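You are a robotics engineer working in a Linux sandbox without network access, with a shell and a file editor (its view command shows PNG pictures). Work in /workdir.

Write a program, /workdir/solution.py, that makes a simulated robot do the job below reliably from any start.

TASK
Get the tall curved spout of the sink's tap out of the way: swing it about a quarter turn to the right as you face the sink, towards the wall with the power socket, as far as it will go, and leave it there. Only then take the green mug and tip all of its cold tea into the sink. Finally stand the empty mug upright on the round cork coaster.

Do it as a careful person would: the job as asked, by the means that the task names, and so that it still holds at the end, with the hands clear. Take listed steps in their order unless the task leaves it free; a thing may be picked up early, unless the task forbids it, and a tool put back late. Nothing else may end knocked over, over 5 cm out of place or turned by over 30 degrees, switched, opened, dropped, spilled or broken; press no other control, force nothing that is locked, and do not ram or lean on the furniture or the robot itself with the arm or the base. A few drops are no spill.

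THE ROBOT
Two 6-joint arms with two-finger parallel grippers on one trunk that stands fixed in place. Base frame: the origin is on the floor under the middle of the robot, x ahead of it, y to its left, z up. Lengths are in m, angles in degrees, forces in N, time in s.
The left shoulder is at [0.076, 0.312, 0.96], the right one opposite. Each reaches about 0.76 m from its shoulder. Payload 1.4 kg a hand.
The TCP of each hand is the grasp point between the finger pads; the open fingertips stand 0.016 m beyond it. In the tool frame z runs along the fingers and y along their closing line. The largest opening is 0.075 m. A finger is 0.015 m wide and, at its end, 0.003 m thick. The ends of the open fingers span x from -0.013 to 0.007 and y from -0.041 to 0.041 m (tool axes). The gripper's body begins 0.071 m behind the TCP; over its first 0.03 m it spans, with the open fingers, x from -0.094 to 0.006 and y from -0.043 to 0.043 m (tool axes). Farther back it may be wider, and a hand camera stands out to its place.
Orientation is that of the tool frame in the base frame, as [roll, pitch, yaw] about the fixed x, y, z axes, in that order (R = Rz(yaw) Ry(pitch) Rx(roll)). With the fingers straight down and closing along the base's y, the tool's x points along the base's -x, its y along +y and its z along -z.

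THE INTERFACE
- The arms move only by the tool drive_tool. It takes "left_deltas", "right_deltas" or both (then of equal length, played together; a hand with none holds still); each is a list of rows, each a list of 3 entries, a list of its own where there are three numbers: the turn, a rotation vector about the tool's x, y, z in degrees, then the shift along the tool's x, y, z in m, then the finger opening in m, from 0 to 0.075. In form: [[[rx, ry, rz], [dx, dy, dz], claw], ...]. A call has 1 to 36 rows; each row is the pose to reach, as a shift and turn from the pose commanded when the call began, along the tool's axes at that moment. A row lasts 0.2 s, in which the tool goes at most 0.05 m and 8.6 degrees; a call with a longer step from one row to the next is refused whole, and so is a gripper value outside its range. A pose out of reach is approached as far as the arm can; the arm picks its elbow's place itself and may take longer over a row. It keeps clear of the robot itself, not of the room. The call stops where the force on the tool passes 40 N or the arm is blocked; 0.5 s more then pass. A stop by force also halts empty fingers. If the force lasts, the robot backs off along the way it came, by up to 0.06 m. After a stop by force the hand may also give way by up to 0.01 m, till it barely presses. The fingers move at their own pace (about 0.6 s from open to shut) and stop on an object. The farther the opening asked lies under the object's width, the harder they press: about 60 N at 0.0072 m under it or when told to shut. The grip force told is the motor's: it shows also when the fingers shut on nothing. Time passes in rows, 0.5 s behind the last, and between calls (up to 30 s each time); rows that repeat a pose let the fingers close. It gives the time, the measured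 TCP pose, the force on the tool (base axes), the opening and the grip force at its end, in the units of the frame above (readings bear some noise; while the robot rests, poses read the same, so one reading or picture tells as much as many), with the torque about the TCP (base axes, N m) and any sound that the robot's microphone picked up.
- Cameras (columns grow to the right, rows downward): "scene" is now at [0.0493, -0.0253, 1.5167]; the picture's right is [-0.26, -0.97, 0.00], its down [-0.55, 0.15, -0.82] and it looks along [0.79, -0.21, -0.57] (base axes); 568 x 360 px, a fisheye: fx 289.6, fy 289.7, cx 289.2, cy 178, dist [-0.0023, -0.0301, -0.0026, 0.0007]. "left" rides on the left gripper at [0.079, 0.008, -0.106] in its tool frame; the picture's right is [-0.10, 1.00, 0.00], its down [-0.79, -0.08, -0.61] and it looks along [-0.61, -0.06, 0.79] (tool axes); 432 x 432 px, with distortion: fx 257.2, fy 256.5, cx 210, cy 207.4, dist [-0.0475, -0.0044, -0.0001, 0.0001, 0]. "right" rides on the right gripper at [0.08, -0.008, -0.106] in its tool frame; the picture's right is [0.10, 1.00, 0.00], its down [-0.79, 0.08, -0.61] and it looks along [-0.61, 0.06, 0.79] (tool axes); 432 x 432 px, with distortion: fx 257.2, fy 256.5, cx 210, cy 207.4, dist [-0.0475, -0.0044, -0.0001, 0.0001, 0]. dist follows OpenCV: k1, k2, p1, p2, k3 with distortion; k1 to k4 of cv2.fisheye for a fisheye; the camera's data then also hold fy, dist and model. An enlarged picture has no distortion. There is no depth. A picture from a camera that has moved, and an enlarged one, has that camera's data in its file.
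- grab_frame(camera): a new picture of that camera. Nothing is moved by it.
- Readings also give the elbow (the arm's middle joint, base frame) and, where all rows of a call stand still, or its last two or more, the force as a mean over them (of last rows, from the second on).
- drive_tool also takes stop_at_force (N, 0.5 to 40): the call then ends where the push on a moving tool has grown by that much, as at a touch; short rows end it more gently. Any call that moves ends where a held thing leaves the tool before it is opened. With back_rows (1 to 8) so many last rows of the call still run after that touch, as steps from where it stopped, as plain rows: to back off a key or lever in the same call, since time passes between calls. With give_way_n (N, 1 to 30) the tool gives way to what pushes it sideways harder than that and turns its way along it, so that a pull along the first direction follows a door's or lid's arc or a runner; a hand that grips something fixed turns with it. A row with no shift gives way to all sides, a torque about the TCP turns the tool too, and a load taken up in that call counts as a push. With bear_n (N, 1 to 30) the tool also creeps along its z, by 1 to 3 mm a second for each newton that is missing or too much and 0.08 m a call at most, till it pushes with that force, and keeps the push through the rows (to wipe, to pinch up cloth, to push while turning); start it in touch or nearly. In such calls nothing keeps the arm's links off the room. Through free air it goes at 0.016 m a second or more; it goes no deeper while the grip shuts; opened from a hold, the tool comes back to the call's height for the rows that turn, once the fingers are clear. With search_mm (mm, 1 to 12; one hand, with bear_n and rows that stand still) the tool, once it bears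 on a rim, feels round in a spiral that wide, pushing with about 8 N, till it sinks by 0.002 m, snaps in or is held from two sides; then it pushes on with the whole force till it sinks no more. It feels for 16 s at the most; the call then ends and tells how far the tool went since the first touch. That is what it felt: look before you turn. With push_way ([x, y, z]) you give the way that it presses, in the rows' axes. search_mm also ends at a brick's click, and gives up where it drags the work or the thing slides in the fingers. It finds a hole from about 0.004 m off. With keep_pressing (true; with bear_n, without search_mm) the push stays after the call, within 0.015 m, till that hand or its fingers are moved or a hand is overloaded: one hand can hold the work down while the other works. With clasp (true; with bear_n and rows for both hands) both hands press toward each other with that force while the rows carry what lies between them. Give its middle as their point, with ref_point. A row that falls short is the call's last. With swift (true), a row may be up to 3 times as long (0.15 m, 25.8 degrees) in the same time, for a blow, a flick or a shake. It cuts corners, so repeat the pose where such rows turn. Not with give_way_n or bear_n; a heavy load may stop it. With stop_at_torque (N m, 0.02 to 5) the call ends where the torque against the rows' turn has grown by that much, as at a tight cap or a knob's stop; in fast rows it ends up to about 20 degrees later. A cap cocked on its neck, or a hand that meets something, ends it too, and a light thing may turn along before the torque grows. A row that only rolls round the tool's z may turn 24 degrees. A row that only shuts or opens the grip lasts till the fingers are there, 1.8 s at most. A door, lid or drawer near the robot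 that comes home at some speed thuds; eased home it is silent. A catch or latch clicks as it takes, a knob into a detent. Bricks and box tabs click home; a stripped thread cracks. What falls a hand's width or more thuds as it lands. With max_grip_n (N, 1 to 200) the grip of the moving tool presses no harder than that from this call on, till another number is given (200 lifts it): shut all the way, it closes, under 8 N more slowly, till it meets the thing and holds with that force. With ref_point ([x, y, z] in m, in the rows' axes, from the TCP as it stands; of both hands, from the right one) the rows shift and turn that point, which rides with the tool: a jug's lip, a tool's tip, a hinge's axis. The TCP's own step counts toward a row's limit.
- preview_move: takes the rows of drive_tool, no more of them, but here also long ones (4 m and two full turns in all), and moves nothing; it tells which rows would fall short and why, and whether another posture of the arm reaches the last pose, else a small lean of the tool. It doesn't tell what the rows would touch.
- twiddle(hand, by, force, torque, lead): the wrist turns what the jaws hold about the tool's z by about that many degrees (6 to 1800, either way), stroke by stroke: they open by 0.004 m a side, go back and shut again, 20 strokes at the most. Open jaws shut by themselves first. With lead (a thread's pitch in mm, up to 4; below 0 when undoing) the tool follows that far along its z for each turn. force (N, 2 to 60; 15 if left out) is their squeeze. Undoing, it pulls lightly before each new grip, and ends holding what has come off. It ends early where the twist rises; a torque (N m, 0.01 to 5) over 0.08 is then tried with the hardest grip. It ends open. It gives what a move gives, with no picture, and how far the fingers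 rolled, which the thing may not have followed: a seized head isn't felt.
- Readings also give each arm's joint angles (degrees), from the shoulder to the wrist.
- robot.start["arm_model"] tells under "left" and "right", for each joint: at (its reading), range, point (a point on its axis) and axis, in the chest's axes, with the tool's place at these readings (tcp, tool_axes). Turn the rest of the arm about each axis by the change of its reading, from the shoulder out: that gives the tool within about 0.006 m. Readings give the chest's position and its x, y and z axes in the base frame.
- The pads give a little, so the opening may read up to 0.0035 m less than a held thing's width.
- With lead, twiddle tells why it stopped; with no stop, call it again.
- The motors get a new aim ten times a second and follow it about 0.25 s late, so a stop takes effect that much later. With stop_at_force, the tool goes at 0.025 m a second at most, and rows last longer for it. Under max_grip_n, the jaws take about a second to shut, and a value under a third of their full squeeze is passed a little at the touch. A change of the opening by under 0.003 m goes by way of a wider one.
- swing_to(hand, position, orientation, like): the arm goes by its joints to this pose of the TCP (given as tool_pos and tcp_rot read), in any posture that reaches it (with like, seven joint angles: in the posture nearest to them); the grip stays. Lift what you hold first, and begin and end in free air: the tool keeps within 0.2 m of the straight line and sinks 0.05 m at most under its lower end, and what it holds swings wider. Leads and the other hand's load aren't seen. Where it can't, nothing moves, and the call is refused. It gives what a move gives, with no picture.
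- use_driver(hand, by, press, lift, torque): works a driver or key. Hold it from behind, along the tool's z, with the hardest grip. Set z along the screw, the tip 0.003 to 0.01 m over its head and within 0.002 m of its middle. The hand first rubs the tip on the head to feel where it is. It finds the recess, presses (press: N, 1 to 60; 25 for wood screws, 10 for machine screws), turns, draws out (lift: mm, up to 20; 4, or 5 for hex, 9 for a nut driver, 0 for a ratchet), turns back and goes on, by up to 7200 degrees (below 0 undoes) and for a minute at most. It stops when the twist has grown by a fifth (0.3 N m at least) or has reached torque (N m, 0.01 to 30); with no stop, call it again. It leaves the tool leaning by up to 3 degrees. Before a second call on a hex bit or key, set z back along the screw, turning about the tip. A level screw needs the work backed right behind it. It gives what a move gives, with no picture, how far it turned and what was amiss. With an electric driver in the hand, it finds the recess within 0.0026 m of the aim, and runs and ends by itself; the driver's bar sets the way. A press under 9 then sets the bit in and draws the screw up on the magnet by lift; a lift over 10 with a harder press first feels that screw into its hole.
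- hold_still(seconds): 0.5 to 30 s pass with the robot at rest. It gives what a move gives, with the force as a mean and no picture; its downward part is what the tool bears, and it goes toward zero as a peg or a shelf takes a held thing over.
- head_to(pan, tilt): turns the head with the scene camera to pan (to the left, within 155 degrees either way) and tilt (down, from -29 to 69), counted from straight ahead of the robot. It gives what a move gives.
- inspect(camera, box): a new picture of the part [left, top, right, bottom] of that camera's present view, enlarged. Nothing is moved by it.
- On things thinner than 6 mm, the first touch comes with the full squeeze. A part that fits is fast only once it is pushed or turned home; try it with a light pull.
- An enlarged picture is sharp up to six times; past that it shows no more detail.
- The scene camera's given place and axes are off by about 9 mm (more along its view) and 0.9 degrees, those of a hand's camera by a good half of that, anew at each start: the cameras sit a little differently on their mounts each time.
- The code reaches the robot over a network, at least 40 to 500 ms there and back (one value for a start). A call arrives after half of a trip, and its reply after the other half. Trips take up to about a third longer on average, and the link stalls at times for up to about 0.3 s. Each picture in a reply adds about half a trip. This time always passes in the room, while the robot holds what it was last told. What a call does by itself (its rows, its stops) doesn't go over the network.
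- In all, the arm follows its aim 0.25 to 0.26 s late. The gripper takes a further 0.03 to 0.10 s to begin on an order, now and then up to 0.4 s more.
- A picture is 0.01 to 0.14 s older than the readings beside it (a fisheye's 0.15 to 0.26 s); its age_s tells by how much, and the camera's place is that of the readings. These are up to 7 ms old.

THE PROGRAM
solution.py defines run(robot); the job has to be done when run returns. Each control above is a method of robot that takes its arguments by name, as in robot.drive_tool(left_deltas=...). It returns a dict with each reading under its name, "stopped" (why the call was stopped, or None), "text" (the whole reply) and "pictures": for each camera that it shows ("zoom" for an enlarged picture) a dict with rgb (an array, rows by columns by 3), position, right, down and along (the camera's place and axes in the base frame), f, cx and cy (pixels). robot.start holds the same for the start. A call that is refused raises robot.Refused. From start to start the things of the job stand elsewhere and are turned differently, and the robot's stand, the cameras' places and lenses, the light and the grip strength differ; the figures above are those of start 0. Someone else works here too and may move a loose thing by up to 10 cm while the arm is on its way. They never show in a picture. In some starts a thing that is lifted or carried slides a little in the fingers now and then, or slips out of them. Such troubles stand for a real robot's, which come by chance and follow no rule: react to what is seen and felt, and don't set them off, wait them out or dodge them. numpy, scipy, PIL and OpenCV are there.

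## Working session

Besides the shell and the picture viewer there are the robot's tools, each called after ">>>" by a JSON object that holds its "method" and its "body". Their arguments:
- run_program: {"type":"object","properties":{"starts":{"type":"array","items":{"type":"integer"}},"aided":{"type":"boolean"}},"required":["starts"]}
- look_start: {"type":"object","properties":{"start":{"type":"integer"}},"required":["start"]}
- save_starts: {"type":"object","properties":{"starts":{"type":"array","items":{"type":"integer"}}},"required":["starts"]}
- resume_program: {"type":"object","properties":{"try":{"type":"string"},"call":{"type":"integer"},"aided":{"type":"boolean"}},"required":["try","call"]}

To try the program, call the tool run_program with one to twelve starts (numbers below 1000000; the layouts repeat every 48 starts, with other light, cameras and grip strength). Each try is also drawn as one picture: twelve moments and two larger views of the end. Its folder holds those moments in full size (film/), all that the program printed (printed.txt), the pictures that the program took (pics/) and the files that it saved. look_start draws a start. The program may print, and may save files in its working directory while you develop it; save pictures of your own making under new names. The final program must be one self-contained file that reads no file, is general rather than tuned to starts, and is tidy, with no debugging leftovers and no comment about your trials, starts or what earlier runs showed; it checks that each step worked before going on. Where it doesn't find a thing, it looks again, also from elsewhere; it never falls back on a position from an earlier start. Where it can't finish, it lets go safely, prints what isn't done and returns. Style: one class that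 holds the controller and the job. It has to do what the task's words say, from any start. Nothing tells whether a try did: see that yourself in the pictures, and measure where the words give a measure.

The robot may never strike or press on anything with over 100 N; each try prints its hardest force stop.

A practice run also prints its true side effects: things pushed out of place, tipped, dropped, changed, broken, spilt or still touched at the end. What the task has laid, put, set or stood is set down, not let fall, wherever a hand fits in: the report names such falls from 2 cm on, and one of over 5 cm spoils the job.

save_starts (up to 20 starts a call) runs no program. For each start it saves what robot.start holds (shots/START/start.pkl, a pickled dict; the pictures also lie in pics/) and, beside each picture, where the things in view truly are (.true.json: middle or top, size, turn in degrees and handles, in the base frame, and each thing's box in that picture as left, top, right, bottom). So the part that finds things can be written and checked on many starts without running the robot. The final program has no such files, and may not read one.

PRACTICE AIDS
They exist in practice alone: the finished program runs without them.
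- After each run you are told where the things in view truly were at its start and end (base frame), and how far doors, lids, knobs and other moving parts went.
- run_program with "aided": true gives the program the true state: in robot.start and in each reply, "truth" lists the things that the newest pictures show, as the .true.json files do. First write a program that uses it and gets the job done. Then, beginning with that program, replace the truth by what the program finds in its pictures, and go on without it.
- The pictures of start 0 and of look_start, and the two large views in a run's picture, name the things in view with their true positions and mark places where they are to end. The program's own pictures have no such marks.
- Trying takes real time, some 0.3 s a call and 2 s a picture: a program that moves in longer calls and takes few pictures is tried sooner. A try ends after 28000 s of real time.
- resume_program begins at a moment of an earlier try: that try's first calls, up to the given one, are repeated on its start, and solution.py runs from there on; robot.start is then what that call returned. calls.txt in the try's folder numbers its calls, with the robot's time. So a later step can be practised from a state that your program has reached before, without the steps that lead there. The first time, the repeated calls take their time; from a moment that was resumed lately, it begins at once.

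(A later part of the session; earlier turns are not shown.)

```bash
cd /workdir && wc -l job.py && sed -n 1,330p job.py
```

```text
947 job.py
"""Swing the tap's spout aside, empty the green mug into the sink, stand it on the cork coaster.

Lengths are in metres, angles in degrees, places in the robot's base frame.
"""
import cv2
import numpy as np
from scipy.optimize import least_squares
from scipy.spatial import cKDTree
from scipy.spatial.transform import Rotation

UP = np.array([0.0, 0.0, 1.0])
FLAT = np.array([1.0, 1.0, 0.0])
ZERO = np.zeros(3)

# Sizes and shapes of the things. Where they stand is found in the pictures.
WORKTOP = 0.91
WORKTOP_HALF_DEPTH = 0.32
# Edges round the sink's middle: the axis across each, its offset, the side that is brighter.
SINK_EDGES = ((1, 0.232, 1), (1, -0.232, -1), (1, 0.269, 1), (1, -0.269, -1),
              (0, 0.179, 1), (0, -0.189, -1), (0, -WORKTOP_HALF_DEPTH, 1))
SINK_SIDE = np.array([-0.1, 0.269, 0.0])  # from the sink's middle
POURING_SPOT = np.array([-0.06, 0.105, 0.0])
TAP_FOOT = np.array([0.234, 0.0, 0.0])
SPOUT_REACH = 0.19
SPOUT_RADIUS = 0.011
SPOUT_MOUTH = 0.208  # above the worktop
SPOUT_BEND = 0.25
SPOUT_SWING = 90.0
PUSH_HEIGHTS = (0.04, 0.03, 0.05, 0.02, 0.04)  # above the mouth, try by try
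MUG_HEIGHT = 0.095
MUG_RADIUS = 0.039
MUG_PROFILE = ((0.0, MUG_RADIUS), (0.094, 0.036))  # depth under the rim, radius
MUG_HANDLE = ((0.015, 0.046), (0.014, 0.056), (0.020, 0.066), (0.030, 0.071), (0.041, 0.072),
              (0.052, 0.068), (0.062, 0.060), (0.070, 0.050))
MUG_WEIGHT = 3.2  # newtons
COASTER_RADIUS = 0.05
COASTER_TOP = WORKTOP + 0.006

# The robot.
PARKED = np.array([-50.0, -20.0, 90.0, 60.0, 90.0, 0.0])
STIFFNESS = np.array([1.3, 1.3, 1.3, 0.2, 0.2, 0.17])  # N m per degree, joint by joint
ELBOW_BENT = 34.0  # with a straighter elbow the joints' friction reads as a large force
ELBOW_STRETCHED = 28.0
HEAD_VIEWS = ((0, 40), (30, 45), (-30, 45))
# The outline that the hand's camera sees of a shut finger, in the tool frame.
FINGER_OUTLINE = np.array([[0.007, 0.0175, -0.035], [0.007, 0.0077, -0.012], [0.007, 0.0027, 0.016],
                           [0.007, 0.0, 0.016], [-0.005, -0.0003, 0.014], [-0.025, -0.0003, -0.02]])
PINCH_RIM = np.array([-0.007, -0.033, 0.0])  # the mug's axis from the TCP: ahead, left
PINCH_OPENING = 0.04
FINGERTIP_HOLD = 0.0045  # fingers that close farther have the mug's wall by their very tips
CARRY_HEIGHT = 0.04


class Setback(Exception):
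    """A step did not work out."""


def level(heading):
    """The level unit vector with this heading."""
    angle = np.radians(heading)
    return np.stack([np.cos(angle), np.sin(angle), np.zeros_like(angle)], axis=-1)


def heading_of(vector):
    return np.degrees(np.arctan2(vector[..., 1], vector[..., 0]))


def unit(vector):
    return vector / np.linalg.norm(vector, axis=-1, keepdims=True)


def wrap(angle):
    return (angle + 180.0) % 360.0 - 180.0


def angle_between(a, b):
    return np.degrees(np.arccos(np.clip(a @ b, -1.0, 1.0)))


def waypoints(start, goal):
    return np.linspace(start, goal, int(np.linalg.norm(goal - start) / 0.025) + 2)[1:]


def turn(vector):
    """The matrix of a rotation vector."""
    return cv2.Rodrigues(np.radians(np.asarray(vector, float)))[0]


def turn_vector(matrix):
    return Rotation.from_matrix(matrix).as_rotvec(degrees=True)


def pointing(heading, pitch):
    """Tool axes with the fingers along a heading, pitched down, and the camera under them."""
    return turn(heading * UP) @ turn([0.0, 90.0 + pitch, 0.0])


def camera_axes(picture):
    return np.array([picture["right"], picture["down"], picture["along"]])


def remounted(picture, twist, shift):
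    """The picture with its camera turned about, and shifted along, its own axes."""
    axes = turn(twist).T @ camera_axes(picture)
    return dict(picture, right=axes[0], down=axes[1], along=axes[2],
                position=picture["position"] + shift @ axes)


def project(picture, points):
    """The pixels at which a picture shows these points."""
    local = (np.asarray(points) - picture["position"]) @ camera_axes(picture).T
    flat = local[..., :2] / np.maximum(local[..., 2:], 1e-3)
    radius = np.linalg.norm(flat, axis=-1, keepdims=True) + 1e-9
    if picture.get("model") == "fisheye":
        theta = np.arctan(radius)
        flat = flat * theta / radius * np.polyval([*picture["dist"][::-1], 1.0], theta ** 2)
    elif "dist" in picture:
        flat = flat * np.polyval([*picture["dist"][1::-1], 1.0], np.minimum(radius, 1.5) ** 2)
    focal = [picture["f"], picture.get("fy", picture["f"])]
    return flat * focal + [picture["cx"], picture["cy"]]


def sample(image, pixels):
    """The values of an image at a two-dimensional array of pixels; zero outside it."""
    return cv2.remap(image.astype(np.float32), pixels.astype(np.float32), None, cv2.INTER_LINEAR)


def outside_hull(corners, pixels):
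    """How far each pixel lies outside the convex hull of the corners (negative inside)."""
    hull = corners[cv2.convexHull(corners.astype(np.float32), returnPoints=False)[:, 0]]
    sides = np.roll(hull, -1, axis=0) - hull
    normals = unit(sides[:, ::-1] * [1.0, -1.0] + 1e-12)
    return (pixels @ normals.T - (normals * hull).sum(axis=1)).max(axis=-1)


def outline(mask):
    """The pixels on the borders of a mask's larger patches, and their outward normals."""
    borders = cv2.findContours(mask.astype(np.uint8), cv2.RETR_LIST, cv2.CHAIN_APPROX_NONE)[0]
    pixels = np.vstack([[[0, 0]]] + [border[:, 0] for border in borders if len(border) > 60])
    slopes = np.dstack(np.gradient(cv2.GaussianBlur(mask.astype(np.float32), (0, 0), 3.0))[::-1])
    normals = -unit(slopes[pixels[:, 1], pixels[:, 0]] + 1e-9)
    inner = ((pixels > 1) & (pixels < np.array(mask.shape[::-1]) - 2)).all(axis=1)
    return (pixels - 0.5 * normals)[inner], normals[inner]


def colours(picture, blur):
    return cv2.GaussianBlur(picture["rgb"].astype(np.float32), (0, 0), blur).transpose(2, 0, 1)


def brightness(picture, blur):
    return np.log(colours(picture, blur).mean(axis=0) + 8.0)


def tints(picture):
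    """How much more red than blue, and than green, each pixel has than the picture at large."""
    red, green, blue = np.log(colours(picture, 1.2) + 3.0)
    return [red - other - np.median(red - other) for other in (blue, green)]


def green_mask(picture):
    warmth, redness = tints(picture)
    return (redness < -0.17) & (redness - warmth < -0.14)


def cork_mask(picture):
    warmth, redness = tints(picture)
    return (warmth > 0.28) & (redness > 0.2 * warmth) & (redness < 0.65 * warmth)


def tea_mask(picture):
    warmth, redness = tints(picture)
    return (warmth > 0.6) & (redness > 0.3)


def peaks(score, places, least):
    """Up to three places, well apart and the best first, whose score is high enough."""
    score, found = score.copy(), []
    while len(found) < 3 and score.max() > least:
        found.append(places.reshape(-1, 3)[score.argmax()])
        score[np.linalg.norm(places - found[-1], axis=-1) < 0.07] = least
    return found


def mug_rings(mug):
    """Circles round the mug's body, from the rim down to the foot.

    A mug's pose has three rows: the middle of its rim, its axis and the way to its handle.
    """
    rim, axis = mug[:2]
    across = unit(np.cross(axis, np.eye(3)[np.abs(axis).argmin()]))
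    circle = level(np.arange(0.0, 360.0, 7.5))[:, :2] @ [across, np.cross(axis, across)]
    return np.array([rim - depth * axis + radius * circle for depth, radius in MUG_PROFILE])


def mug_handle(mug):
    return np.array([mug[0] - depth * mug[1] + radius * mug[2] for depth, radius in MUG_HANDLE])


def mug_foot(mug):
    return mug[0] - MUG_HEIGHT * mug[1]


def underside(mug):
    """The point under the middle of the mug's foot that is level with its lowest edge."""
    return mug_foot(mug) - MUG_PROFILE[-1][1] * np.linalg.norm(mug[1, :2]) * UP


def wall_outline(picture, mug):
    """Pixels round the part of the mug's wall that faces the camera, and their outward normals."""
    rim, axis = mug[:2]
    across = unit(np.cross(axis, picture["position"] - rim))
    front = np.cross(across, axis)
    half = np.degrees(np.arccos(min(MUG_RADIUS / ((picture["position"] - rim) @ front), 0.9)))
    arc = level(np.linspace(-half, half, 27))[:, :2] @ [front, across]
    top, bottom = (rim - depth * axis + radius * arc for depth, radius in MUG_PROFILE)
    edges = project(picture, [top, np.linspace(top[-1], bottom[-1], 27),
                              bottom[::-1], np.linspace(bottom[0], top[0], 27)])
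    normals = unit(np.gradient(edges, axis=1) + 1e-9)[..., ::-1] * [1.0, -1.0]
    return edges[:, 1:-1].reshape(-1, 2), normals[:, 1:-1].reshape(-1, 2)


def fit_mug(picture, mug, slack):
    """Fit the mug's wall to the green outline in a picture, starting from a guessed pose.

    slack: how far the guess may be off sideways, in height and in tilt. Returns the pose and
    the share of the wall's outline that was matched.
    """
    border, facing = outline(green_mask(picture))
    width = 2.0 * MUG_RADIUS * picture["f"] / np.linalg.norm(mug[0] - picture["position"])
    scale = np.repeat(slack, (2, 1, 3))

    def posed(change):
        return np.vstack([mug[0] + (change * scale)[:3], mug[1:] @ turn((change * scale)[3:]).T])

    def pairs(change, gate):
        """The outline's points that have a border nearby which faces their way, and that border."""
        pixels, normals = wall_outline(picture, posed(change))
        gaps, nearest = cKDTree(np.c_[border, 1.5 * gate * facing]).query(
            np.c_[pixels, 1.5 * gate * normals])
        return gaps < gate, border[nearest[gaps < gate]]

    def cost(change, gate, used, partners):
        pixels, normals = wall_outline(picture, posed(change))
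        off = ((pixels[used] - partners) * normals[used]).sum(axis=1) * 5.0 / gate
        return np.r_[np.sign(off) * np.sqrt(np.log1p(off ** 2)), 2.0 * change]

    best = np.zeros(6)
    for limit in np.array([0.5, 0.35, 0.2, 0.12, 0.07, 0.04, 0.04]) * width:
        best = least_squares(cost, best, args=(limit, *pairs(best, limit)), max_nfev=12).x
    return posed(best), pairs(best, 0.025 * width)[0].mean()


def handle_way(picture, mug):
    """The way to the standing mug's handle: green beside the wall, a paler green before it."""
    ways = level(np.arange(0.0, 360.0, 3.0))
    on, past = (project(picture, [mug_handle([*mug[:2], stretch * way]) for way in ways])
                for stretch in (1.0, 1.3))
    body, green = project(picture, mug_rings(mug)).reshape(-1, 2), green_mask(picture)
    before = (outside_hull(body, on) < 0) & (ways @ (picture["position"] - mug[0]) > 0.0)[:, None]
    red = np.log(sample(colours(picture, 2.0)[0], on) + 8.0)
    votes = (2.0 * sample(green, on) - 1.0) * (outside_hull(body, on) > 4)
    if before.any():
        pale = np.tanh((red - np.median(red[before]) - 0.2) / 0.15)
        votes += before * np.minimum(pale, 2.0 * sample(green, on) - 1.0)
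    # Green that goes on past the handle belongs to something else.
    votes[:, 3:] -= 2.5 * (sample(green, past) * (outside_hull(body, past) > 40))[:, 3:]
    return ways[sum(np.roll(votes.sum(axis=1), by) for by in range(-2, 3)).argmax()]


class TeaJob:
    """The controller of both arms and the head, and the job that they do."""

    def __init__(self, robot):
        self.robot = robot
        self.state = robot.start
        self.arms = {hand: self.read_arm_model(hand) for hand in ("left", "right")}
        self.aim = {hand: self.joints(hand) for hand in self.arms}
        self.sent = {hand: self.tool_pose(hand) for hand in self.arms}
        self.opening = {hand: min(self.state[hand + "_width"], 0.075) for hand in self.arms}
        self.load = {hand: 0.0 for hand in self.arms}
        self.view = None
        self.scene = None
        self.mount = (ZERO, ZERO)  # how the head's camera truly sits: its twist and its shift
        self.hand_mount = (ZERO, ZERO)
        self.room = np.eye(3)  # the worktop's axes
        self.sink = None
        self.coaster = None
        self.held = None  # the mug's pose in the tool frame
        self.droop = 0.0  # how much lower the held mug is than the readings say
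        self.taken_from = None
        self.emptied = False
        self.amiss = None

    # ---------------------------------------------------------------- kinematics

    def read_arm_model(self, hand):
        model = self.state["arm_model"][hand]
        chest, axes = np.array(self.state["chest position"]), np.array(self.state["chest axes"])
        used = np.linalg.norm(model["axis"], axis=1) > 0.5
        low, high = (np.array(model["range"])[used] + [3.0, -3.0]).T
        low[3] += 6.0  # room for the wrist to be aimed above a load
        return {"used": used, "low": low, "high": high, "at": np.array(model["at"])[used],
                "points": chest + np.array(model["point"])[used] @ axes,
                "axes": unit(np.array(model["axis"])[used] @ axes),
                "tcp": chest + np.array(model["tcp"]) @ axes,
                "tool": Rotation.from_matrix((np.array(model["tool_axes"]) @ axes).T).as_matrix()}

    def joints(self, hand):
        return np.array(self.state[hand + "_joint angles"])[self.arms[hand]["used"]]

    def tool_pose(self, hand):
        axes = Rotation.from_euler("xyz", self.state[hand + "_tcp_rot"], degrees=True)
        return np.array(self.state[hand + "_tool_pos"]), axes.as_matrix()

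    def chain(self, hand, joints):
        """The TCP, the tool's axes, and each joint's place and axis at these joint angles."""
        arm = self.arms[hand]
        rotation, shift, points, axes = np.eye(3), np.zeros(3), [], []
        for point, axis, angle in zip(arm["points"], arm["axes"], joints - arm["at"]):
            points.append(rotation @ point + shift)
            axes.append(rotation @ axis)
            rotation = rotation @ turn(axis * angle)
            shift = points[-1] - rotation @ point
        return (rotation @ arm["tcp"] + shift, rotation @ arm["tool"],
                np.array(points), np.array(axes))

    def solve(self, hand, seed, misses, elbow=ELBOW_BENT):
        """The joint angles near the seed at which misses(tcp, tool, points, joints) is least."""
        low, high = self.arms[hand]["low"].copy(), self.arms[hand]["high"]
        low[2] = elbow
```

```bash
cd /workdir && sed -n 330,660p job.py
```

```text
        low[2] = elbow

        def cost(joints):
            return np.r_[misses(*self.chain(hand, joints)[:3], joints), 0.003 * (joints - seed)]

        start = np.clip(seed, low + 0.01, high - 0.01)
        return least_squares(cost, start, bounds=(low, high), ftol=1e-5, max_nfev=60).x

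    def reach(self, hand, seed, place, axes, firmness=1.0):
        """Joint angles for a pose; a low firmness gives up the tool's axes before its place."""
        return self.solve(hand, seed, lambda tcp, tool, points, joints: np.r_[
            500.0 * (tcp - place), firmness * turn_vector(tool @ axes.T)])

    def sag(self, hand, joints):
        """How far each joint, and the TCP, gives under one newton hung from the fingers."""
        tcp, _, points, axes = self.chain(hand, joints)
        levers = (axes * np.cross(UP, tcp - points)).sum(axis=1)
        return levers / STIFFNESS, np.radians(levers / STIFFNESS) @ levers

    # ---------------------------------------------------------------- motion

    def follow(self, hand, path, speed=0.15, spin=35.0, opening=None, load=None):
        """Drive through a list of joint angles, aiming high enough to carry the load."""
        if opening is not None:
            self.opening[hand] = opening
        loads = [self.load[hand], self.load[hand] if load is None else load]
        dense = [self.aim[hand]]
        for joints in path:
            count = int(np.abs(joints - dense[-1]).max()) + 2
            dense.extend(np.linspace(dense[-1], joints, count)[1:])
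        poses = [self.chain(hand, joints) for joints in dense]
        clock = np.cumsum([0.0] + [
            max(np.linalg.norm(b[0] - a[0]) / speed,
                np.linalg.norm(turn_vector(a[1].T @ b[1])) / spin, 1e-4)
            for a, b in zip(poses, poses[1:])])
        count = int(max(clock[-1] / 0.2, 2.0 * abs(loads[1] - loads[0]))) + 3
        pace = np.minimum(np.minimum(np.arange(count), np.arange(count)[::-1]) + 1.0, 3.0)
        steps = [(np.array([np.interp(share * clock[-1], clock, j) for j in np.transpose(dense)]),
                  np.interp(share, [0.0, 1.0], loads)) for share in np.cumsum(pace) / pace.sum()]
        steps.append(steps[-1])
        while steps:
            self.drive(hand, steps[:36])
            steps = steps[36:]
            if steps and self.state["stopped"]:
                return self.follow(hand, [step[0] for step in steps], speed, spin, load=loads[1])

    def drive(self, hand, steps):
        """Send one call's rows, each given as joint angles and a load."""
        origin, axes = self.sent[hand]
        rows = []
        for joints, load in steps:
            tcp, tool = self.chain(hand, joints - load * self.sag(hand, joints)[0])[:2]
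            rows.append([turn_vector(axes.T @ tool).tolist(), ((tcp - origin) @ axes).tolist(),
                         float(self.opening[hand])])
        self.state = self.robot.drive_tool(**{hand + "_deltas": rows})
        self.sent[hand] = (tcp, tool)
        self.aim[hand], self.load[hand] = steps[-1]
        stopped = self.state["stopped"] or ""
        # The joints' friction alone can hold the arm a few centimetres off its aim.
        miss = np.linalg.norm(self.tool_pose(hand)[0] - self.chain(hand, joints)[0])
        arrived = miss < 0.04 + load * self.sag(hand, joints)[1]
        if stopped or ("out of reach" in self.state["text"] and not arrived):
            self.sent[hand], self.aim[hand] = self.tool_pose(hand), self.joints(hand)
            self.load[hand] = 0.0
            if not (arrived and "blocked" in stopped):
                raise Setback(f"the {hand} arm {stopped or 'does not reach'}")

    def slide(self, hand, place, axes, firmness=1.0, **how):
        """Take the TCP along a straight line."""
        joints, path = self.aim[hand], []
        for point in waypoints(self.chain(hand, joints)[0], place):
            joints = self.reach(hand, joints, point, axes, firmness)
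            path.append(joints)
        self.follow(hand, path, **how)

    def set_fingers(self, hand, opening):
        self.opening[hand] = opening
        self.drive(hand, [(self.aim[hand], self.load[hand])] * 4)

    def park(self, hand):
        """Raise the hand above everything on the worktop, then fold the arm out of the view."""
        tcp, tool = self.chain(hand, self.aim[hand])[:2]
        if tcp[2] < WORKTOP + 0.18:
            self.slide(hand, np.r_[tcp[:2], WORKTOP + 0.2], tool, firmness=0.05)
        self.follow(hand, [PARKED], speed=0.2)
        # Rows are relative. One absolute move makes the commanded pose known again.
        tcp, tool = self.chain(hand, PARKED)[:2]
        angles = Rotation.from_matrix(tool).as_euler("xyz", degrees=True)
        self.state = self.robot.swing_to(hand=hand, position=tcp.tolist(),
                                         orientation=angles.tolist(),
                                         like=np.insert(PARKED, 2, 0.0).tolist())
        self.sent[hand], self.aim[hand] = (tcp, tool), PARKED

    # ---------------------------------------------------------------- seeing

    def look(self, view):
        if view != self.view:
            self.robot.head_to(pan=view[0], tilt=view[1])
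            self.state = self.robot.hold_still(seconds=0.5)
            self.view = view
        picture = self.robot.grab_frame(camera="scene")["pictures"]["scene"]
        self.scene = remounted(picture, *self.mount)
        return self.scene

    def look_closer(self, place, size):
        """An enlarged picture of what lies within `size` of a place."""
        height, width = self.scene["rgb"].shape[:2]
        half = size * self.scene["f"] / np.linalg.norm(place - self.scene["position"])
        half = np.clip(half, 47.0, [0.4 * width, 0.5 * height])
        middle = np.clip(project(self.scene, place), half, [width, height] - half)
        box = [int(edge) for edge in np.r_[middle - half, middle + half]]
        picture = self.robot.inspect(camera="scene", box=box)["pictures"]["zoom"]
        return remounted(picture, *self.mount)

    def square_up(self, view):
        """Find the camera's twist, and the worktop's axes, from the room's straight edges."""
        self.mount = (ZERO, ZERO)
        scene = self.look(view)
        wide = self.look_closer(scene["position"] + scene["along"], 1.0)
        grey = np.sqrt(wide["rgb"].mean(axis=2))
        ends = cv2.createLineSegmentDetector().detect((255 * grey / grey.max()).astype(np.uint8))[0]
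        if ends is None:
            return
        ends = ends.reshape(-1, 2, 2) - [wide["cx"], wide["cy"]]
        lengths = np.linalg.norm(ends[:, 1] - ends[:, 0], axis=1)
        weights = np.minimum(lengths, 150.0) * (lengths > 15.0)
        rays = np.insert(ends, 2, wide["f"], axis=2) @ camera_axes(wide)
        normals = unit(np.cross(rays[:, 0], rays[:, 1]))

        def cost(change, gate):
            off = np.degrees(np.abs(normals @ turn(change).T).min(axis=1)) / gate
            return off * np.sqrt(weights / (1.0 + off ** 2))

        best = min(np.outer(range(-30, 31, 2), UP), key=lambda c: np.linalg.norm(cost(c, 2.0)))
        for limit in (1.5, 0.7, 0.35):
            best = least_squares(cost, best, args=(limit,)).x
        self.room = turn(-best[2] * UP) if abs(best[2]) > 3.0 else np.eye(3)
        self.mount = (camera_axes(wide) @ turn_vector(self.room @ turn(best)), ZERO)
        self.scene = remounted(scene, *self.mount)

    def grid(self, height, cell):
        """Places at a height over the worktop, or over all that is ahead while it is unknown."""
        near, far = 0.15, 1.2
        if self.sink is not None:
            near, far = (self.sink @ self.room)[0] + np.array([-1, 1]) * WORKTOP_HALF_DEPTH
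        x, y = np.mgrid[near:far:cell, -0.85:0.85:cell]
        return np.stack([x, y, np.full_like(x, height)], axis=-1) @ self.room.T

    def match_sink(self, picture, cell=0.003):
        """How well the sink's edges match a picture at best, and where."""
        places = self.grid(WORKTOP, cell)
        plan = sample(brightness(picture, 0.6), project(picture, places))
        slopes = np.clip(np.gradient(cv2.GaussianBlur(plan, (0, 0), 1.5)), -0.1, 0.1)
        slopes = [cv2.blur(slopes[0], (121, 1)), cv2.blur(slopes[1], (1, 95))]
        score = np.mean([np.tanh(side * np.roll(slopes[axis], -round(offset / cell), axis) / 0.06)
                         for axis, offset, side in SINK_EDGES], axis=0)
        return score.max(), places.reshape(-1, 3)[score.argmax()]

    def find_sink(self):
        """The middle of the sink. Its apparent size tells how far forward the camera sits."""
        for view in HEAD_VIEWS:
            self.square_up(view)
            advances = np.linspace([0.0, 0.0, -0.035], [0.0, 0.0, 0.035], 15)
            matches = [self.match_sink(remounted(self.scene, ZERO, by)) for by in advances]
            best = np.argmax([score for score, _ in matches])
            if matches[best][0] > 0.5:
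                self.mount = (self.mount[0], advances[best])
                return matches[best][1]
        raise Setback("the sink is not to be seen")

    def find_spout(self):
        """The heading from the tap's foot to the spout's mouth, by the edges of the tube."""
        foot = self.sink + self.room @ TAP_FOOT
        headings = heading_of(self.room[:, 0]) + np.arange(90.0, 271.0, 1.5)
        arc = np.radians(np.arange(0.0, 181.0, 6.0))
        out = SPOUT_REACH * np.r_[np.zeros(15), 0.5 - 0.5 * np.cos(arc), np.ones(6)]
        high = SPOUT_BEND + np.r_[np.linspace(-0.15, -0.01, 15), 0.5 * SPOUT_REACH * np.sin(arc),
                                  np.linspace(-0.006, -0.036, 6)]
        tube = foot + out[:, None] * level(headings)[:, None] + high[:, None] * UP
        for view in HEAD_VIEWS:
            self.look(view)
            close = self.look_closer(tube.mean(axis=(0, 1)), 0.24)
            side = SPOUT_RADIUS * unit(np.cross(np.gradient(tube, axis=1), tube - close["position"]))
            edges, beyond = (np.hstack([project(close, tube - by * side),
                                        project(close, tube + by * side)]) for by in (1.0, 1.4))
            width = 5.0 * np.linalg.norm(beyond - edges, axis=-1).mean()
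            slopes = np.dstack(np.gradient(brightness(close, 0.06 * width))[::-1])
            across = unit(beyond - edges) * width / 1.5

            def contrast(pixels):
                return np.tanh(np.abs((sample(slopes, pixels) * across).sum(axis=2))).mean(axis=1)

            shifts = np.mgrid[-0.35:0.36:0.05, -0.3:0.31:0.1].reshape(2, -1).T * width
            score = np.max([contrast(edges + by) - contrast(beyond + by) for by in shifts], axis=0)
            if score.max() > 0.25:
                return headings[score.argmax()]
        raise Setback("the spout is not to be seen")

    def find_mug(self):
        """The pose of the standing mug."""
        rims = self.grid(WORKTOP + MUG_HEIGHT, 0.007).reshape(-1, 1, 3)
        for view in HEAD_VIEWS:
            picture = self.look(view)
            facing = heading_of(picture["position"] - rims)
            wall = np.hstack([rims - depth * UP + MUG_RADIUS * level(facing + [-50, -20, 20, 50])
                              for depth in (0.012, 0.035, 0.06, 0.085)])
            clear = np.hstack([rims + 0.7 * MUG_RADIUS * level(facing + [-80, -40, 0, 40, 80, 180])]
                              + [rims - depth * UP + 1.3 * MUG_RADIUS * level(facing + [-90, 90])
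                                 for depth in (0.03, 0.06, 0.09)])
            inside, outside = (sample(green_mask(picture), project(picture, points)).mean(axis=1)
                               for points in (wall, clear))
            fits = []
            for rim in peaks(inside - outside, rims[:, 0], 0.55):
                close = self.look_closer(rim - 0.04 * UP, 0.11)
                mug = fit_mug(close, np.array([rim, UP, ZERO]), (0.02, 0.003, 1.0))[0]
                mug[2] = handle_way(close, mug)
                fits.append(fit_mug(close, mug, (0.02, 0.003, 6.0)))
                if fits[-1][1] > 0.72:
                    break
            mug, matched = max(fits, key=lambda fit: fit[1], default=(None, 0.0))
            if matched > 0.55:
                return mug
        raise Setback("the green mug is not to be seen standing on the worktop")

    @staticmethod
    def match_coaster(close, guess):
        """The middle of the coaster's top near a guess, or None; part of its edge is enough."""
        cork = cv2.GaussianBlur(cork_mask(close).astype(np.float32), (0, 0), 2.0)
        shifts = np.mgrid[-0.045:0.045:0.0015, -0.045:0.045:0.0015, 0:1].reshape(3, -1, 1)
        middles = guess + shifts.transpose(1, 2, 0)
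        core = middles - 0.5 * (COASTER_TOP - WORKTOP) * UP
        spokes = level(np.arange(0.0, 360.0, 5.0))
        inner, outer = (sample(cork, project(close, core + (COASTER_RADIUS + gap) * spokes))
                        for gap in (-0.003, 0.004))
        edge = (inner - 2.0 * outer).mean(axis=1)
        if edge.max() < 0.25:
            return None
        return middles[edge > 0.95 * edge.max(), 0].mean(axis=0)

    def find_coaster(self, mug):
        """The middle of the coaster's top. If it is nowhere in sight, it may be under the mug."""
        places = self.grid(COASTER_TOP, 0.005)
        radii = np.hypot(*np.mgrid[-15:16, -15:16]) * 0.005 / COASTER_RADIUS
        disc = ((radii < 1.0) - 1.0 * (radii > 1.2)) / (radii < 1.0).sum()
        last_seen = [] if self.coaster is None else [self.coaster]
        for view in HEAD_VIEWS:
            picture = self.look(view)
            cover = cv2.filter2D(sample(cork_mask(picture), project(picture, places)), -1, disc)
            for guess in last_seen + peaks(cover, places, 0.1):
                coaster = self.match_coaster(self.look_closer(guess, 0.13), guess)
                if coaster is not None:
                    return coaster
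            if last_seen and np.linalg.norm(mug_foot(mug) - self.coaster) < COASTER_RADIUS:
                return self.coaster
        raise Setback("the cork coaster is not to be seen")

    def find_hand_mount(self):
        """Find how the hand's camera truly sits from where it shows the open fingers."""
        picture = self.robot.grab_frame(camera="left")["pictures"]["left"]
        light, (tcp, tool) = brightness(picture, 0.7), self.tool_pose("left")
        corners = FINGER_OUTLINE + [0.0, 0.5 * self.state["left_width"], 0.0]
        corners = tcp + np.array([corners, corners[::-1] * [1.0, -1.0, 1.0]]) @ tool.T
        points = np.linspace(corners[:, :-1], corners[:, 1:], 10)
        outward = unit(np.gradient(project(picture, points), axis=0))[..., ::-1] * [-1.5, 1.5]
        points, outward = points[1:-1].reshape(-1, 3), outward[1:-1].reshape(-1, 2)
        shifts = np.mgrid[-12:13, -12:13, -20:21].reshape(3, -1).T * 0.001
        pixels = project(picture, points - (shifts @ camera_axes(picture))[:, None])
        score = np.tanh(sample(light, pixels + outward) - sample(light, pixels - outward)).mean(1)
        if score.max() > 0.25:
            self.hand_mount = (ZERO, shifts[score.argmax()])

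    def mug_from_hand(self, mug, slack):
        """The mug's pose as the hand's camera sees it, given a guess."""
        picture = self.robot.grab_frame(camera="left")["pictures"]["left"]
        picture = remounted(picture, *self.hand_mount)
        for doubt in (1.0, 2.5):
            seen, matched = fit_mug(picture, mug, doubt * np.array(slack))
            if matched > 0.33:
                return seen
        raise Setback("the mug is not where the hand expects it")

    # ---------------------------------------------------------------- the spout

    def beside_spout(self, hand, height, heading, gap, overlap):
        """Joint angles that lay the shut fingers left of the spout's end, their tips past it.

        The fingers are turned so that their side faces roughly the way the spout goes. Also
        returns by how much the tips get past it, which is less at the end of the arm's reach.
        """
        end = self.sink + self.room @ TAP_FOOT + SPOUT_MOUTH * UP + SPOUT_REACH * level(heading)
        way = np.clip(heading_of(end - self.arms[hand]["points"][0]), heading - 228, heading - 145)
        ahead, left = level(way), level(way + 90.0)

        def misses(tcp, tool, points, joints):
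            offset = tcp + 0.016 * tool[:, 2] - end
            return np.r_[500.0 * (offset[2] - height - 0.2 * max(offset @ ahead, 0.0)),
                         500.0 * (offset @ left - SPOUT_RADIUS - 0.004 - gap),
                         120.0 * (offset @ ahead - overlap),
                         300.0 * min(offset @ ahead - min(overlap, 0.0), 0.0),
                         0.3 * (heading_of(tool[:, 2]) - way), 3.0 * (tool[2, 2] - 0.25),
                         0.15 * (joints[4] - 90.0), joints[5],
                         0.13 * min(joints[2] - ELBOW_BENT - 4.0, 0.0)]

        seed = np.array([0.0, 30.0, 75.0, -25.0, 90.0, 0.0])
        joints = self.solve(hand, seed, misses, ELBOW_STRETCHED)
        tcp, tool = self.chain(hand, joints)[:2]
        return joints, (tcp + 0.016 * tool[:, 2] - end) @ ahead

    def push_spout(self, hand, height, start, end, overrun):
        """Push the spout round from one heading to another, then on by at most the overrun.

        Returns whether the fingers were brought to a halt.
        """
        # Fingers that advance while the spout still comes towards them would wedge it.
        least = np.clip(self.beside_spout(hand, height, start, 0.0, 0.03)[1] - 0.003, 0.007, 0.018)

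        def beside(heading, gap, farther=0.0):
            overlap = np.interp(heading, [150.0, 195.0, 225.0], [0.028, least, 0.04]) + farther
            return self.beside_spout(hand, height, heading, gap, overlap)[0]

        arc = [beside(heading, 0.0) for heading in np.linspace(start, end, 16)]
        stages = np.array_split(arc, int((end - start) / 25.0) + 1)
        stages += [[beside(end, -extra, 0.2 * extra)] for extra in np.arange(0.025, overrun, 0.025)]
        try:
            self.follow(hand, [beside(start, 0.04, by) for by in (-0.16, -0.1, -0.05, 0.0)],
                        opening=0.0)
            for stage in stages:
                self.follow(hand, stage, speed=0.04)
                lag = np.linalg.norm(self.tool_pose(hand)[0] - self.sent[hand][0])
                if self.state["stopped"] or lag > 0.062:
                    return True
```

```bash
cd /workdir && sed -n 660,1000p job.py
```

```text
                    return True
            return False
        finally:
            tcp, tool = self.tool_pose(hand)
            back = -level(heading_of(tool[:, 2]))
            self.slide(hand, tcp + 0.008 * tool[:, 1] + 0.015 * back, tool, speed=0.05)
            self.slide(hand, tcp + 0.02 * tool[:, 1] + 0.16 * back, tool)
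            self.park(hand)

    def swing_spout(self):
        """Swing the spout to the right until it is both felt and seen to be at its stop."""
        heading = self.find_spout()
        stop = heading + SPOUT_SWING
        # At full stretch the fingers can stick on the spout, so a halt takes a second try.
        stretched = self.beside_spout("right", PUSH_HEIGHTS[0], stop, 0.0, 0.03)[1] < 0.015
        for height in PUSH_HEIGHTS:
            left, right = (self.beside_spout(hand, height, heading, 0.0, 0.03)[1]
                           for hand in ("left", "right"))
            if right < min(left, 0.026) and stop - heading > 60.0:
                self.attempt(self.push_spout, "left", height, heading, heading + 30.0, 0.0)
                heading = self.find_spout()
            end = max(heading, stop)
            halted = self.attempt(self.push_spout, "right", height, heading, end, 0.13)
            before, heading = heading, self.find_spout()
            if halted and heading > stop - 5.0 and (heading <= before or not stretched):
                return
        if heading < stop - 10.0:
            raise Setback("the spout does not go as far as its stop")

    # ---------------------------------------------------------------- the mug

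    def pick_up(self, mug):
        """Pinch the mug's wall on its left side, clear of the handle, and lift it."""
        shoulder = self.arms["left"]["points"][0]
        # Steep, deep fingers hold a full mug best; flatter ones reach a coaster that lies far off.
        span = min(np.linalg.norm((self.coaster - shoulder)[:2]), 0.7 if self.emptied else 0.63)
        pitch, depth = (np.interp(span, [0.58, 0.7], ends) for ends in ([45, 35], [0.022, 0.015]))
        straight = heading_of(mug[0] - shoulder) + 10.0
        heading = next(straight + by for by in sorted(range(-60, 61, 2), key=abs)
                       if abs(wrap(straight + by + 93.0 - heading_of(mug[2]))) > 50.0)
        axes, to_rim = pointing(heading, pitch), turn(heading * UP) @ PINCH_RIM + depth * UP
        above = mug[0] - to_rim + (depth + 0.05) * UP - 0.035 * level(heading)
        seed = np.array([0.0, -15.0, 120.0, 20.0, 90.0, 0.0])
        self.follow("left", [self.reach("left", seed, above + by * UP, axes) for by in (0.04, 0.0)],
                    opening=PINCH_OPENING)
        close = self.look_closer(mug[0] - 0.04 * UP, 0.11)
        again, matched = fit_mug(close, mug, (0.02, 0.001, 0.5))
        if matched < 0.25 or np.linalg.norm(again[0] - mug[0]) > 0.008:
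            raise Setback("the mug has been moved")
        self.taken_from = mug_foot(mug)

        self.find_hand_mount()
        seen = self.mug_from_hand(mug, (0.025, 0.02, 5.0))
        seen = self.close_in(seen, to_rim - (depth + 0.028) * UP, axes, (0.008, 0.012))
        # Where the mug seems to lean, it is the wrist that hangs askew of its readings.
        askew = turn(np.clip(np.degrees(np.cross(mug[1], seen[1])), -7.0, 7.0))
        seen = self.close_in(seen, askew @ to_rim, askew @ axes, (0.007, 0.004))
        self.set_fingers("left", 0.0)
        self.note_hold(seen)
        self.check_hold()
        self.droop = underside(self.held_mug())[2] - self.taken_from[2]
        tcp, tool = self.sent["left"]
        self.slide("left", tcp + (CARRY_HEIGHT + 0.008) * UP, tool, speed=0.05, load=MUG_WEIGHT)
        self.check_firm_hold()

    def close_in(self, mug, to_rim, axes, tolerance):
        """Steer the open hand by its camera until the rim lies at to_rim from the TCP."""
        def off():
            miss = mug[0] - to_rim - self.tool_pose("left")[0]
            return max(np.linalg.norm(miss[:2]) / tolerance[0], abs(miss[2]) / tolerance[1])

        lag = ZERO
        for _ in range(3):
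            self.slide("left", mug[0] - to_rim + lag, axes, speed=0.05)
            mug = self.mug_from_hand(mug, (0.02, 0.015, 5.0))
            lag = np.clip(self.sent["left"][0] - self.tool_pose("left")[0], -0.007, 0.007)
            if off() < 1.0:
                break
        if off() > 2.0:
            raise Setback("the fingers do not get round the mug's wall")
        return mug

    def note_hold(self, mug):
        tcp, tool = self.tool_pose("left")
        self.held = (mug - np.outer([1, 0, 0], tcp)) @ tool

    def held_mug(self, joints=None):
        """The held mug's pose by the arm's readings, or at the given joint angles."""
        tcp, tool = self.tool_pose("left") if joints is None else self.chain("left", joints)[:2]
        return self.held @ tool.T + np.outer([1, 0, 0], tcp)

    def grips(self):
        return self.opening["left"] == 0.0 and self.state["left_width"] > 0.002

    def check_hold(self):
        """See how the mug sits in the fingers by now."""
        if not self.grips():
            raise Setback("the mug is not in the fingers")
        self.note_hold(self.mug_from_hand(self.held_mug(), (0.012, 0.015, 12.0)))

    def check_firm_hold(self):
        self.check_hold()
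        if self.state["left_width"] < FINGERTIP_HOLD or self.held[0] @ self.held[1] < 0.004:
            raise Setback("the mug has slid too far out of the fingers")

    def away_from_fingers(self):
        axis = self.held[1]
        return unit(np.array([0.0, -1.0, 0.0]) + axis[1] * axis)

    def hold_at(self, seed, point, place, tilt=0.0):
        """Joint angles that bring a point of the held mug to a place, with the mug tipped away
        from the fingers. At the end of the arm's reach, the mug leans to get there."""
        down = (np.sin(np.radians(tilt)) * self.away_from_fingers()
                - np.cos(np.radians(tilt)) * self.held[1])
        return self.solve("left", seed, lambda tcp, tool, points, joints: np.r_[
            500.0 * (tcp + tool @ point - self.droop * UP - place), 25.0 * (tool @ down + UP),
            0.06 * (joints[4] - 84.0), 500.0 * np.minimum(points[3:, 2] - WORKTOP - 0.11, 0.0)])

    def lip_place(self, tilt):
        """Where the mug's lip is held at a tilt: well inside the sink once tea can run."""
        side = SINK_SIDE - [0.0, MUG_RADIUS, 0.0]
        spot = side + np.interp(tilt, [0, 10, 30], [0.0, 0.6, 1.0]) * (POURING_SPOT - side)
        height = np.interp(tilt, [0, 70, 90, 130], [MUG_HEIGHT + CARRY_HEIGHT, 0.09, 0.09, 0.13])
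        return self.sink + self.room @ spot + height * UP

    def tip(self, tilts, spin=35.0):
        """Take the mug through these tilts; when upright it is at the side of the sink."""
        lip, path = self.held[0] + MUG_RADIUS * self.away_from_fingers(), [self.aim["left"]]
        for tilt in tilts:
            path.append(self.hold_at(path[-1], lip, self.lip_place(tilt), tilt))
        self.follow("left", path[1:], speed=0.08, spin=spin, load=MUG_WEIGHT)

    def sight_mug(self):
        """The held mug's pose as the head's camera sees it, and the picture."""
        guess = self.held_mug() - np.outer([self.droop, 0.0, 0.0], UP)
        close = self.look_closer(guess[0] - 0.06 * guess[1], 0.13)
        mug, matched = fit_mug(close, guess, (0.02, 0.003, 6.0))
        return mug if matched > 0.3 else guess, close

    def tea_in_sight(self):
        """The share of the held mug's mouth in which the head's camera sees tea."""
        mug, close = self.sight_mug()
        mouth = mug[0] + np.linspace(0.1, 1.0, 10)[:, None, None] * (mug_rings(mug)[0] - mug[0])
        return sample(tea_mask(close), project(close, mouth)).mean()

    def pour(self):
        """Tip the mug well past level over the sink, let it drain, and look into it."""
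        self.carry([self.sink + self.room @ SINK_SIDE + CARRY_HEIGHT * UP])
        self.check_firm_hold()
        self.tip(range(10, 131, 10), spin=18.0)
        self.state = self.robot.hold_still(seconds=3.0)
        self.check_hold()
        tilt = angle_between(self.held_mug()[1], UP)
        self.tip(range(120, 59, -10))
        self.emptied = self.tea_in_sight() < 0.02 and tilt > 100.0
        self.tip(range(50, -1, -10))
        self.check_hold()
        if not self.emptied:
            raise Setback("the mug is not empty yet")

    def carry(self, places, speed=0.07):
        """Take the upright mug's underside from place to place, along straight lines."""
        path = [self.aim["left"]]
        here = underside(self.held_mug(path[0])) - self.droop * UP
        for point in np.vstack([waypoints(*leg) for leg in zip([here, *places], places)]):
            mug = self.held_mug(path[-1])
            foot = point + mug_foot(mug) - underside(mug)
            path.append(self.hold_at(path[-1], mug_foot(self.held), foot))
        self.follow("left", path[1:], speed=speed, load=MUG_WEIGHT)

    def lower(self, place):
        """Bring the mug down on a place and hand its weight over."""
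        self.carry([place - 0.004 * UP], speed=0.03)
        self.follow("left", [self.aim["left"]], load=0.0)
        self.droop = underside(self.held_mug())[2] - place[2]

    def sight_coaster(self):
        """Look at the held mug and the coaster together; returns the mug and how far it is off."""
        mug, close = self.sight_mug()
        seen = self.match_coaster(close, self.coaster)
        self.coaster = self.find_coaster(mug) if seen is None else seen
        return mug, (mug_foot(mug) - self.coaster) * FLAT

    def stand_on_coaster(self):
        place = self.coaster
        self.carry([place + CARRY_HEIGHT * UP])
        self.check_hold()
        mug, miss = self.sight_coaster()
        joints = self.hold_at(self.aim["left"], mug_foot(self.held), place - miss)
        if angle_between(self.held_mug(joints)[1], UP) > 24.0:
            raise Setback("held as it is, the mug cannot be stood on the coaster")
        for tolerance in (0.009, 0.013, np.inf):
            place = place - miss
            self.carry([place + 0.025 * UP], speed=0.04)
            self.lower(place)
            mug, miss = self.sight_coaster()
            if np.linalg.norm(miss) < tolerance:
                break
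            self.carry([place + 0.03 * UP], speed=0.04)
        # With loose fingers, go along with the rim while a leaning mug settles flat.
        self.set_fingers("left", 0.019)
        tcp, tool = self.sent["left"]
        self.slide("left", tcp - MUG_HEIGHT * mug[1] * FLAT, tool, firmness=0.1, speed=0.02)
        self.release()

    def release(self):
        """Open the fingers, draw them straight up out of the mug, and park the arm."""
        self.held = None
        self.load["left"] = 0.0
        self.set_fingers("left", max(self.opening["left"], 0.028))
        tcp, tool = self.sent["left"]
        clear = np.r_[tcp[:2], max(tcp[2], COASTER_TOP + MUG_HEIGHT + self.droop + 0.05)]
        self.slide("left", clear, tool, firmness=0.1, speed=0.04)
        back = max(clear[0] - 0.5, 0.0) * level(heading_of(tool[:, 2]))
        self.slide("left", clear + 0.06 * UP - back, tool, firmness=0.1)
        self.park("left")

    def let_go(self):
        """Free the left hand safely: a mug that it still holds goes back to where it stood."""
        if self.held is not None and self.grips():
            self.attempt(self.check_hold)
            tilt = int(angle_between(self.held_mug()[1], UP))
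            if tilt > 30:
                self.tip([*range(tilt - 10, 0, -10), 0])
            here = np.r_[mug_foot(self.held_mug())[:2], WORKTOP]
            if np.linalg.norm(here - self.taken_from) > 0.03:
                self.carry([place + 0.025 * UP for place in (here, self.taken_from)])
            self.lower(self.taken_from)
        if self.aim["left"] is not PARKED:
            self.release()

    def mug_to_be_fetched(self):
        """The mug's pose, or None once it stands empty and upright on the coaster."""
        mug = self.find_mug()
        self.coaster = self.find_coaster(mug)
        miss = np.linalg.norm((mug_foot(mug) - self.coaster)[:2])
        return None if self.emptied and miss < 0.02 and angle_between(mug[1], UP) < 8.0 else mug

    def empty_and_stand_mug(self):
        """Do what is left to do with the mug, and see that it stands on the coaster."""
        mug = self.mug_to_be_fetched()
        if mug is None:
            return
        self.pick_up(mug)
        if not self.emptied:
            self.pour()
        self.stand_on_coaster()
        if self.mug_to_be_fetched() is not None:
            raise Setback("the mug does not stand squarely on the coaster")

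    # ---------------------------------------------------------------- the job

    def get_ready(self):
        for hand in self.arms:
            self.park(hand)
        self.sink = self.find_sink()

    def attempt(self, step, *args):
        """Try a step and return its result. What was amiss with it, if anything, is noted."""
        try:
            result, self.amiss = step(*args), None
        except (Setback, self.robot.Refused) as setback:
            result, self.amiss = None, setback
        return result

    def persist(self, step, tries, recover=None):
        """Try a step until it works. Returns None then, else what was amiss the last time."""
        for _ in range(tries):
            self.attempt(step)
            amiss = self.amiss
            if amiss is None:
                break
            if recover:
                self.persist(recover, 3)
        return amiss

    def run(self):
        amiss = self.persist(self.get_ready, 3) or self.persist(self.swing_spout, 1)
        if amiss:
            print(f"Not done: swinging the spout, emptying and standing the mug ({amiss}).")
            return
        amiss = self.persist(self.empty_and_stand_mug, 8, recover=self.let_go)
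        if amiss:
            print(f"Not done: {'' if self.emptied else 'emptying and '}standing the mug ({amiss}).")


def run(robot):
    TeaJob(robot).run()
```

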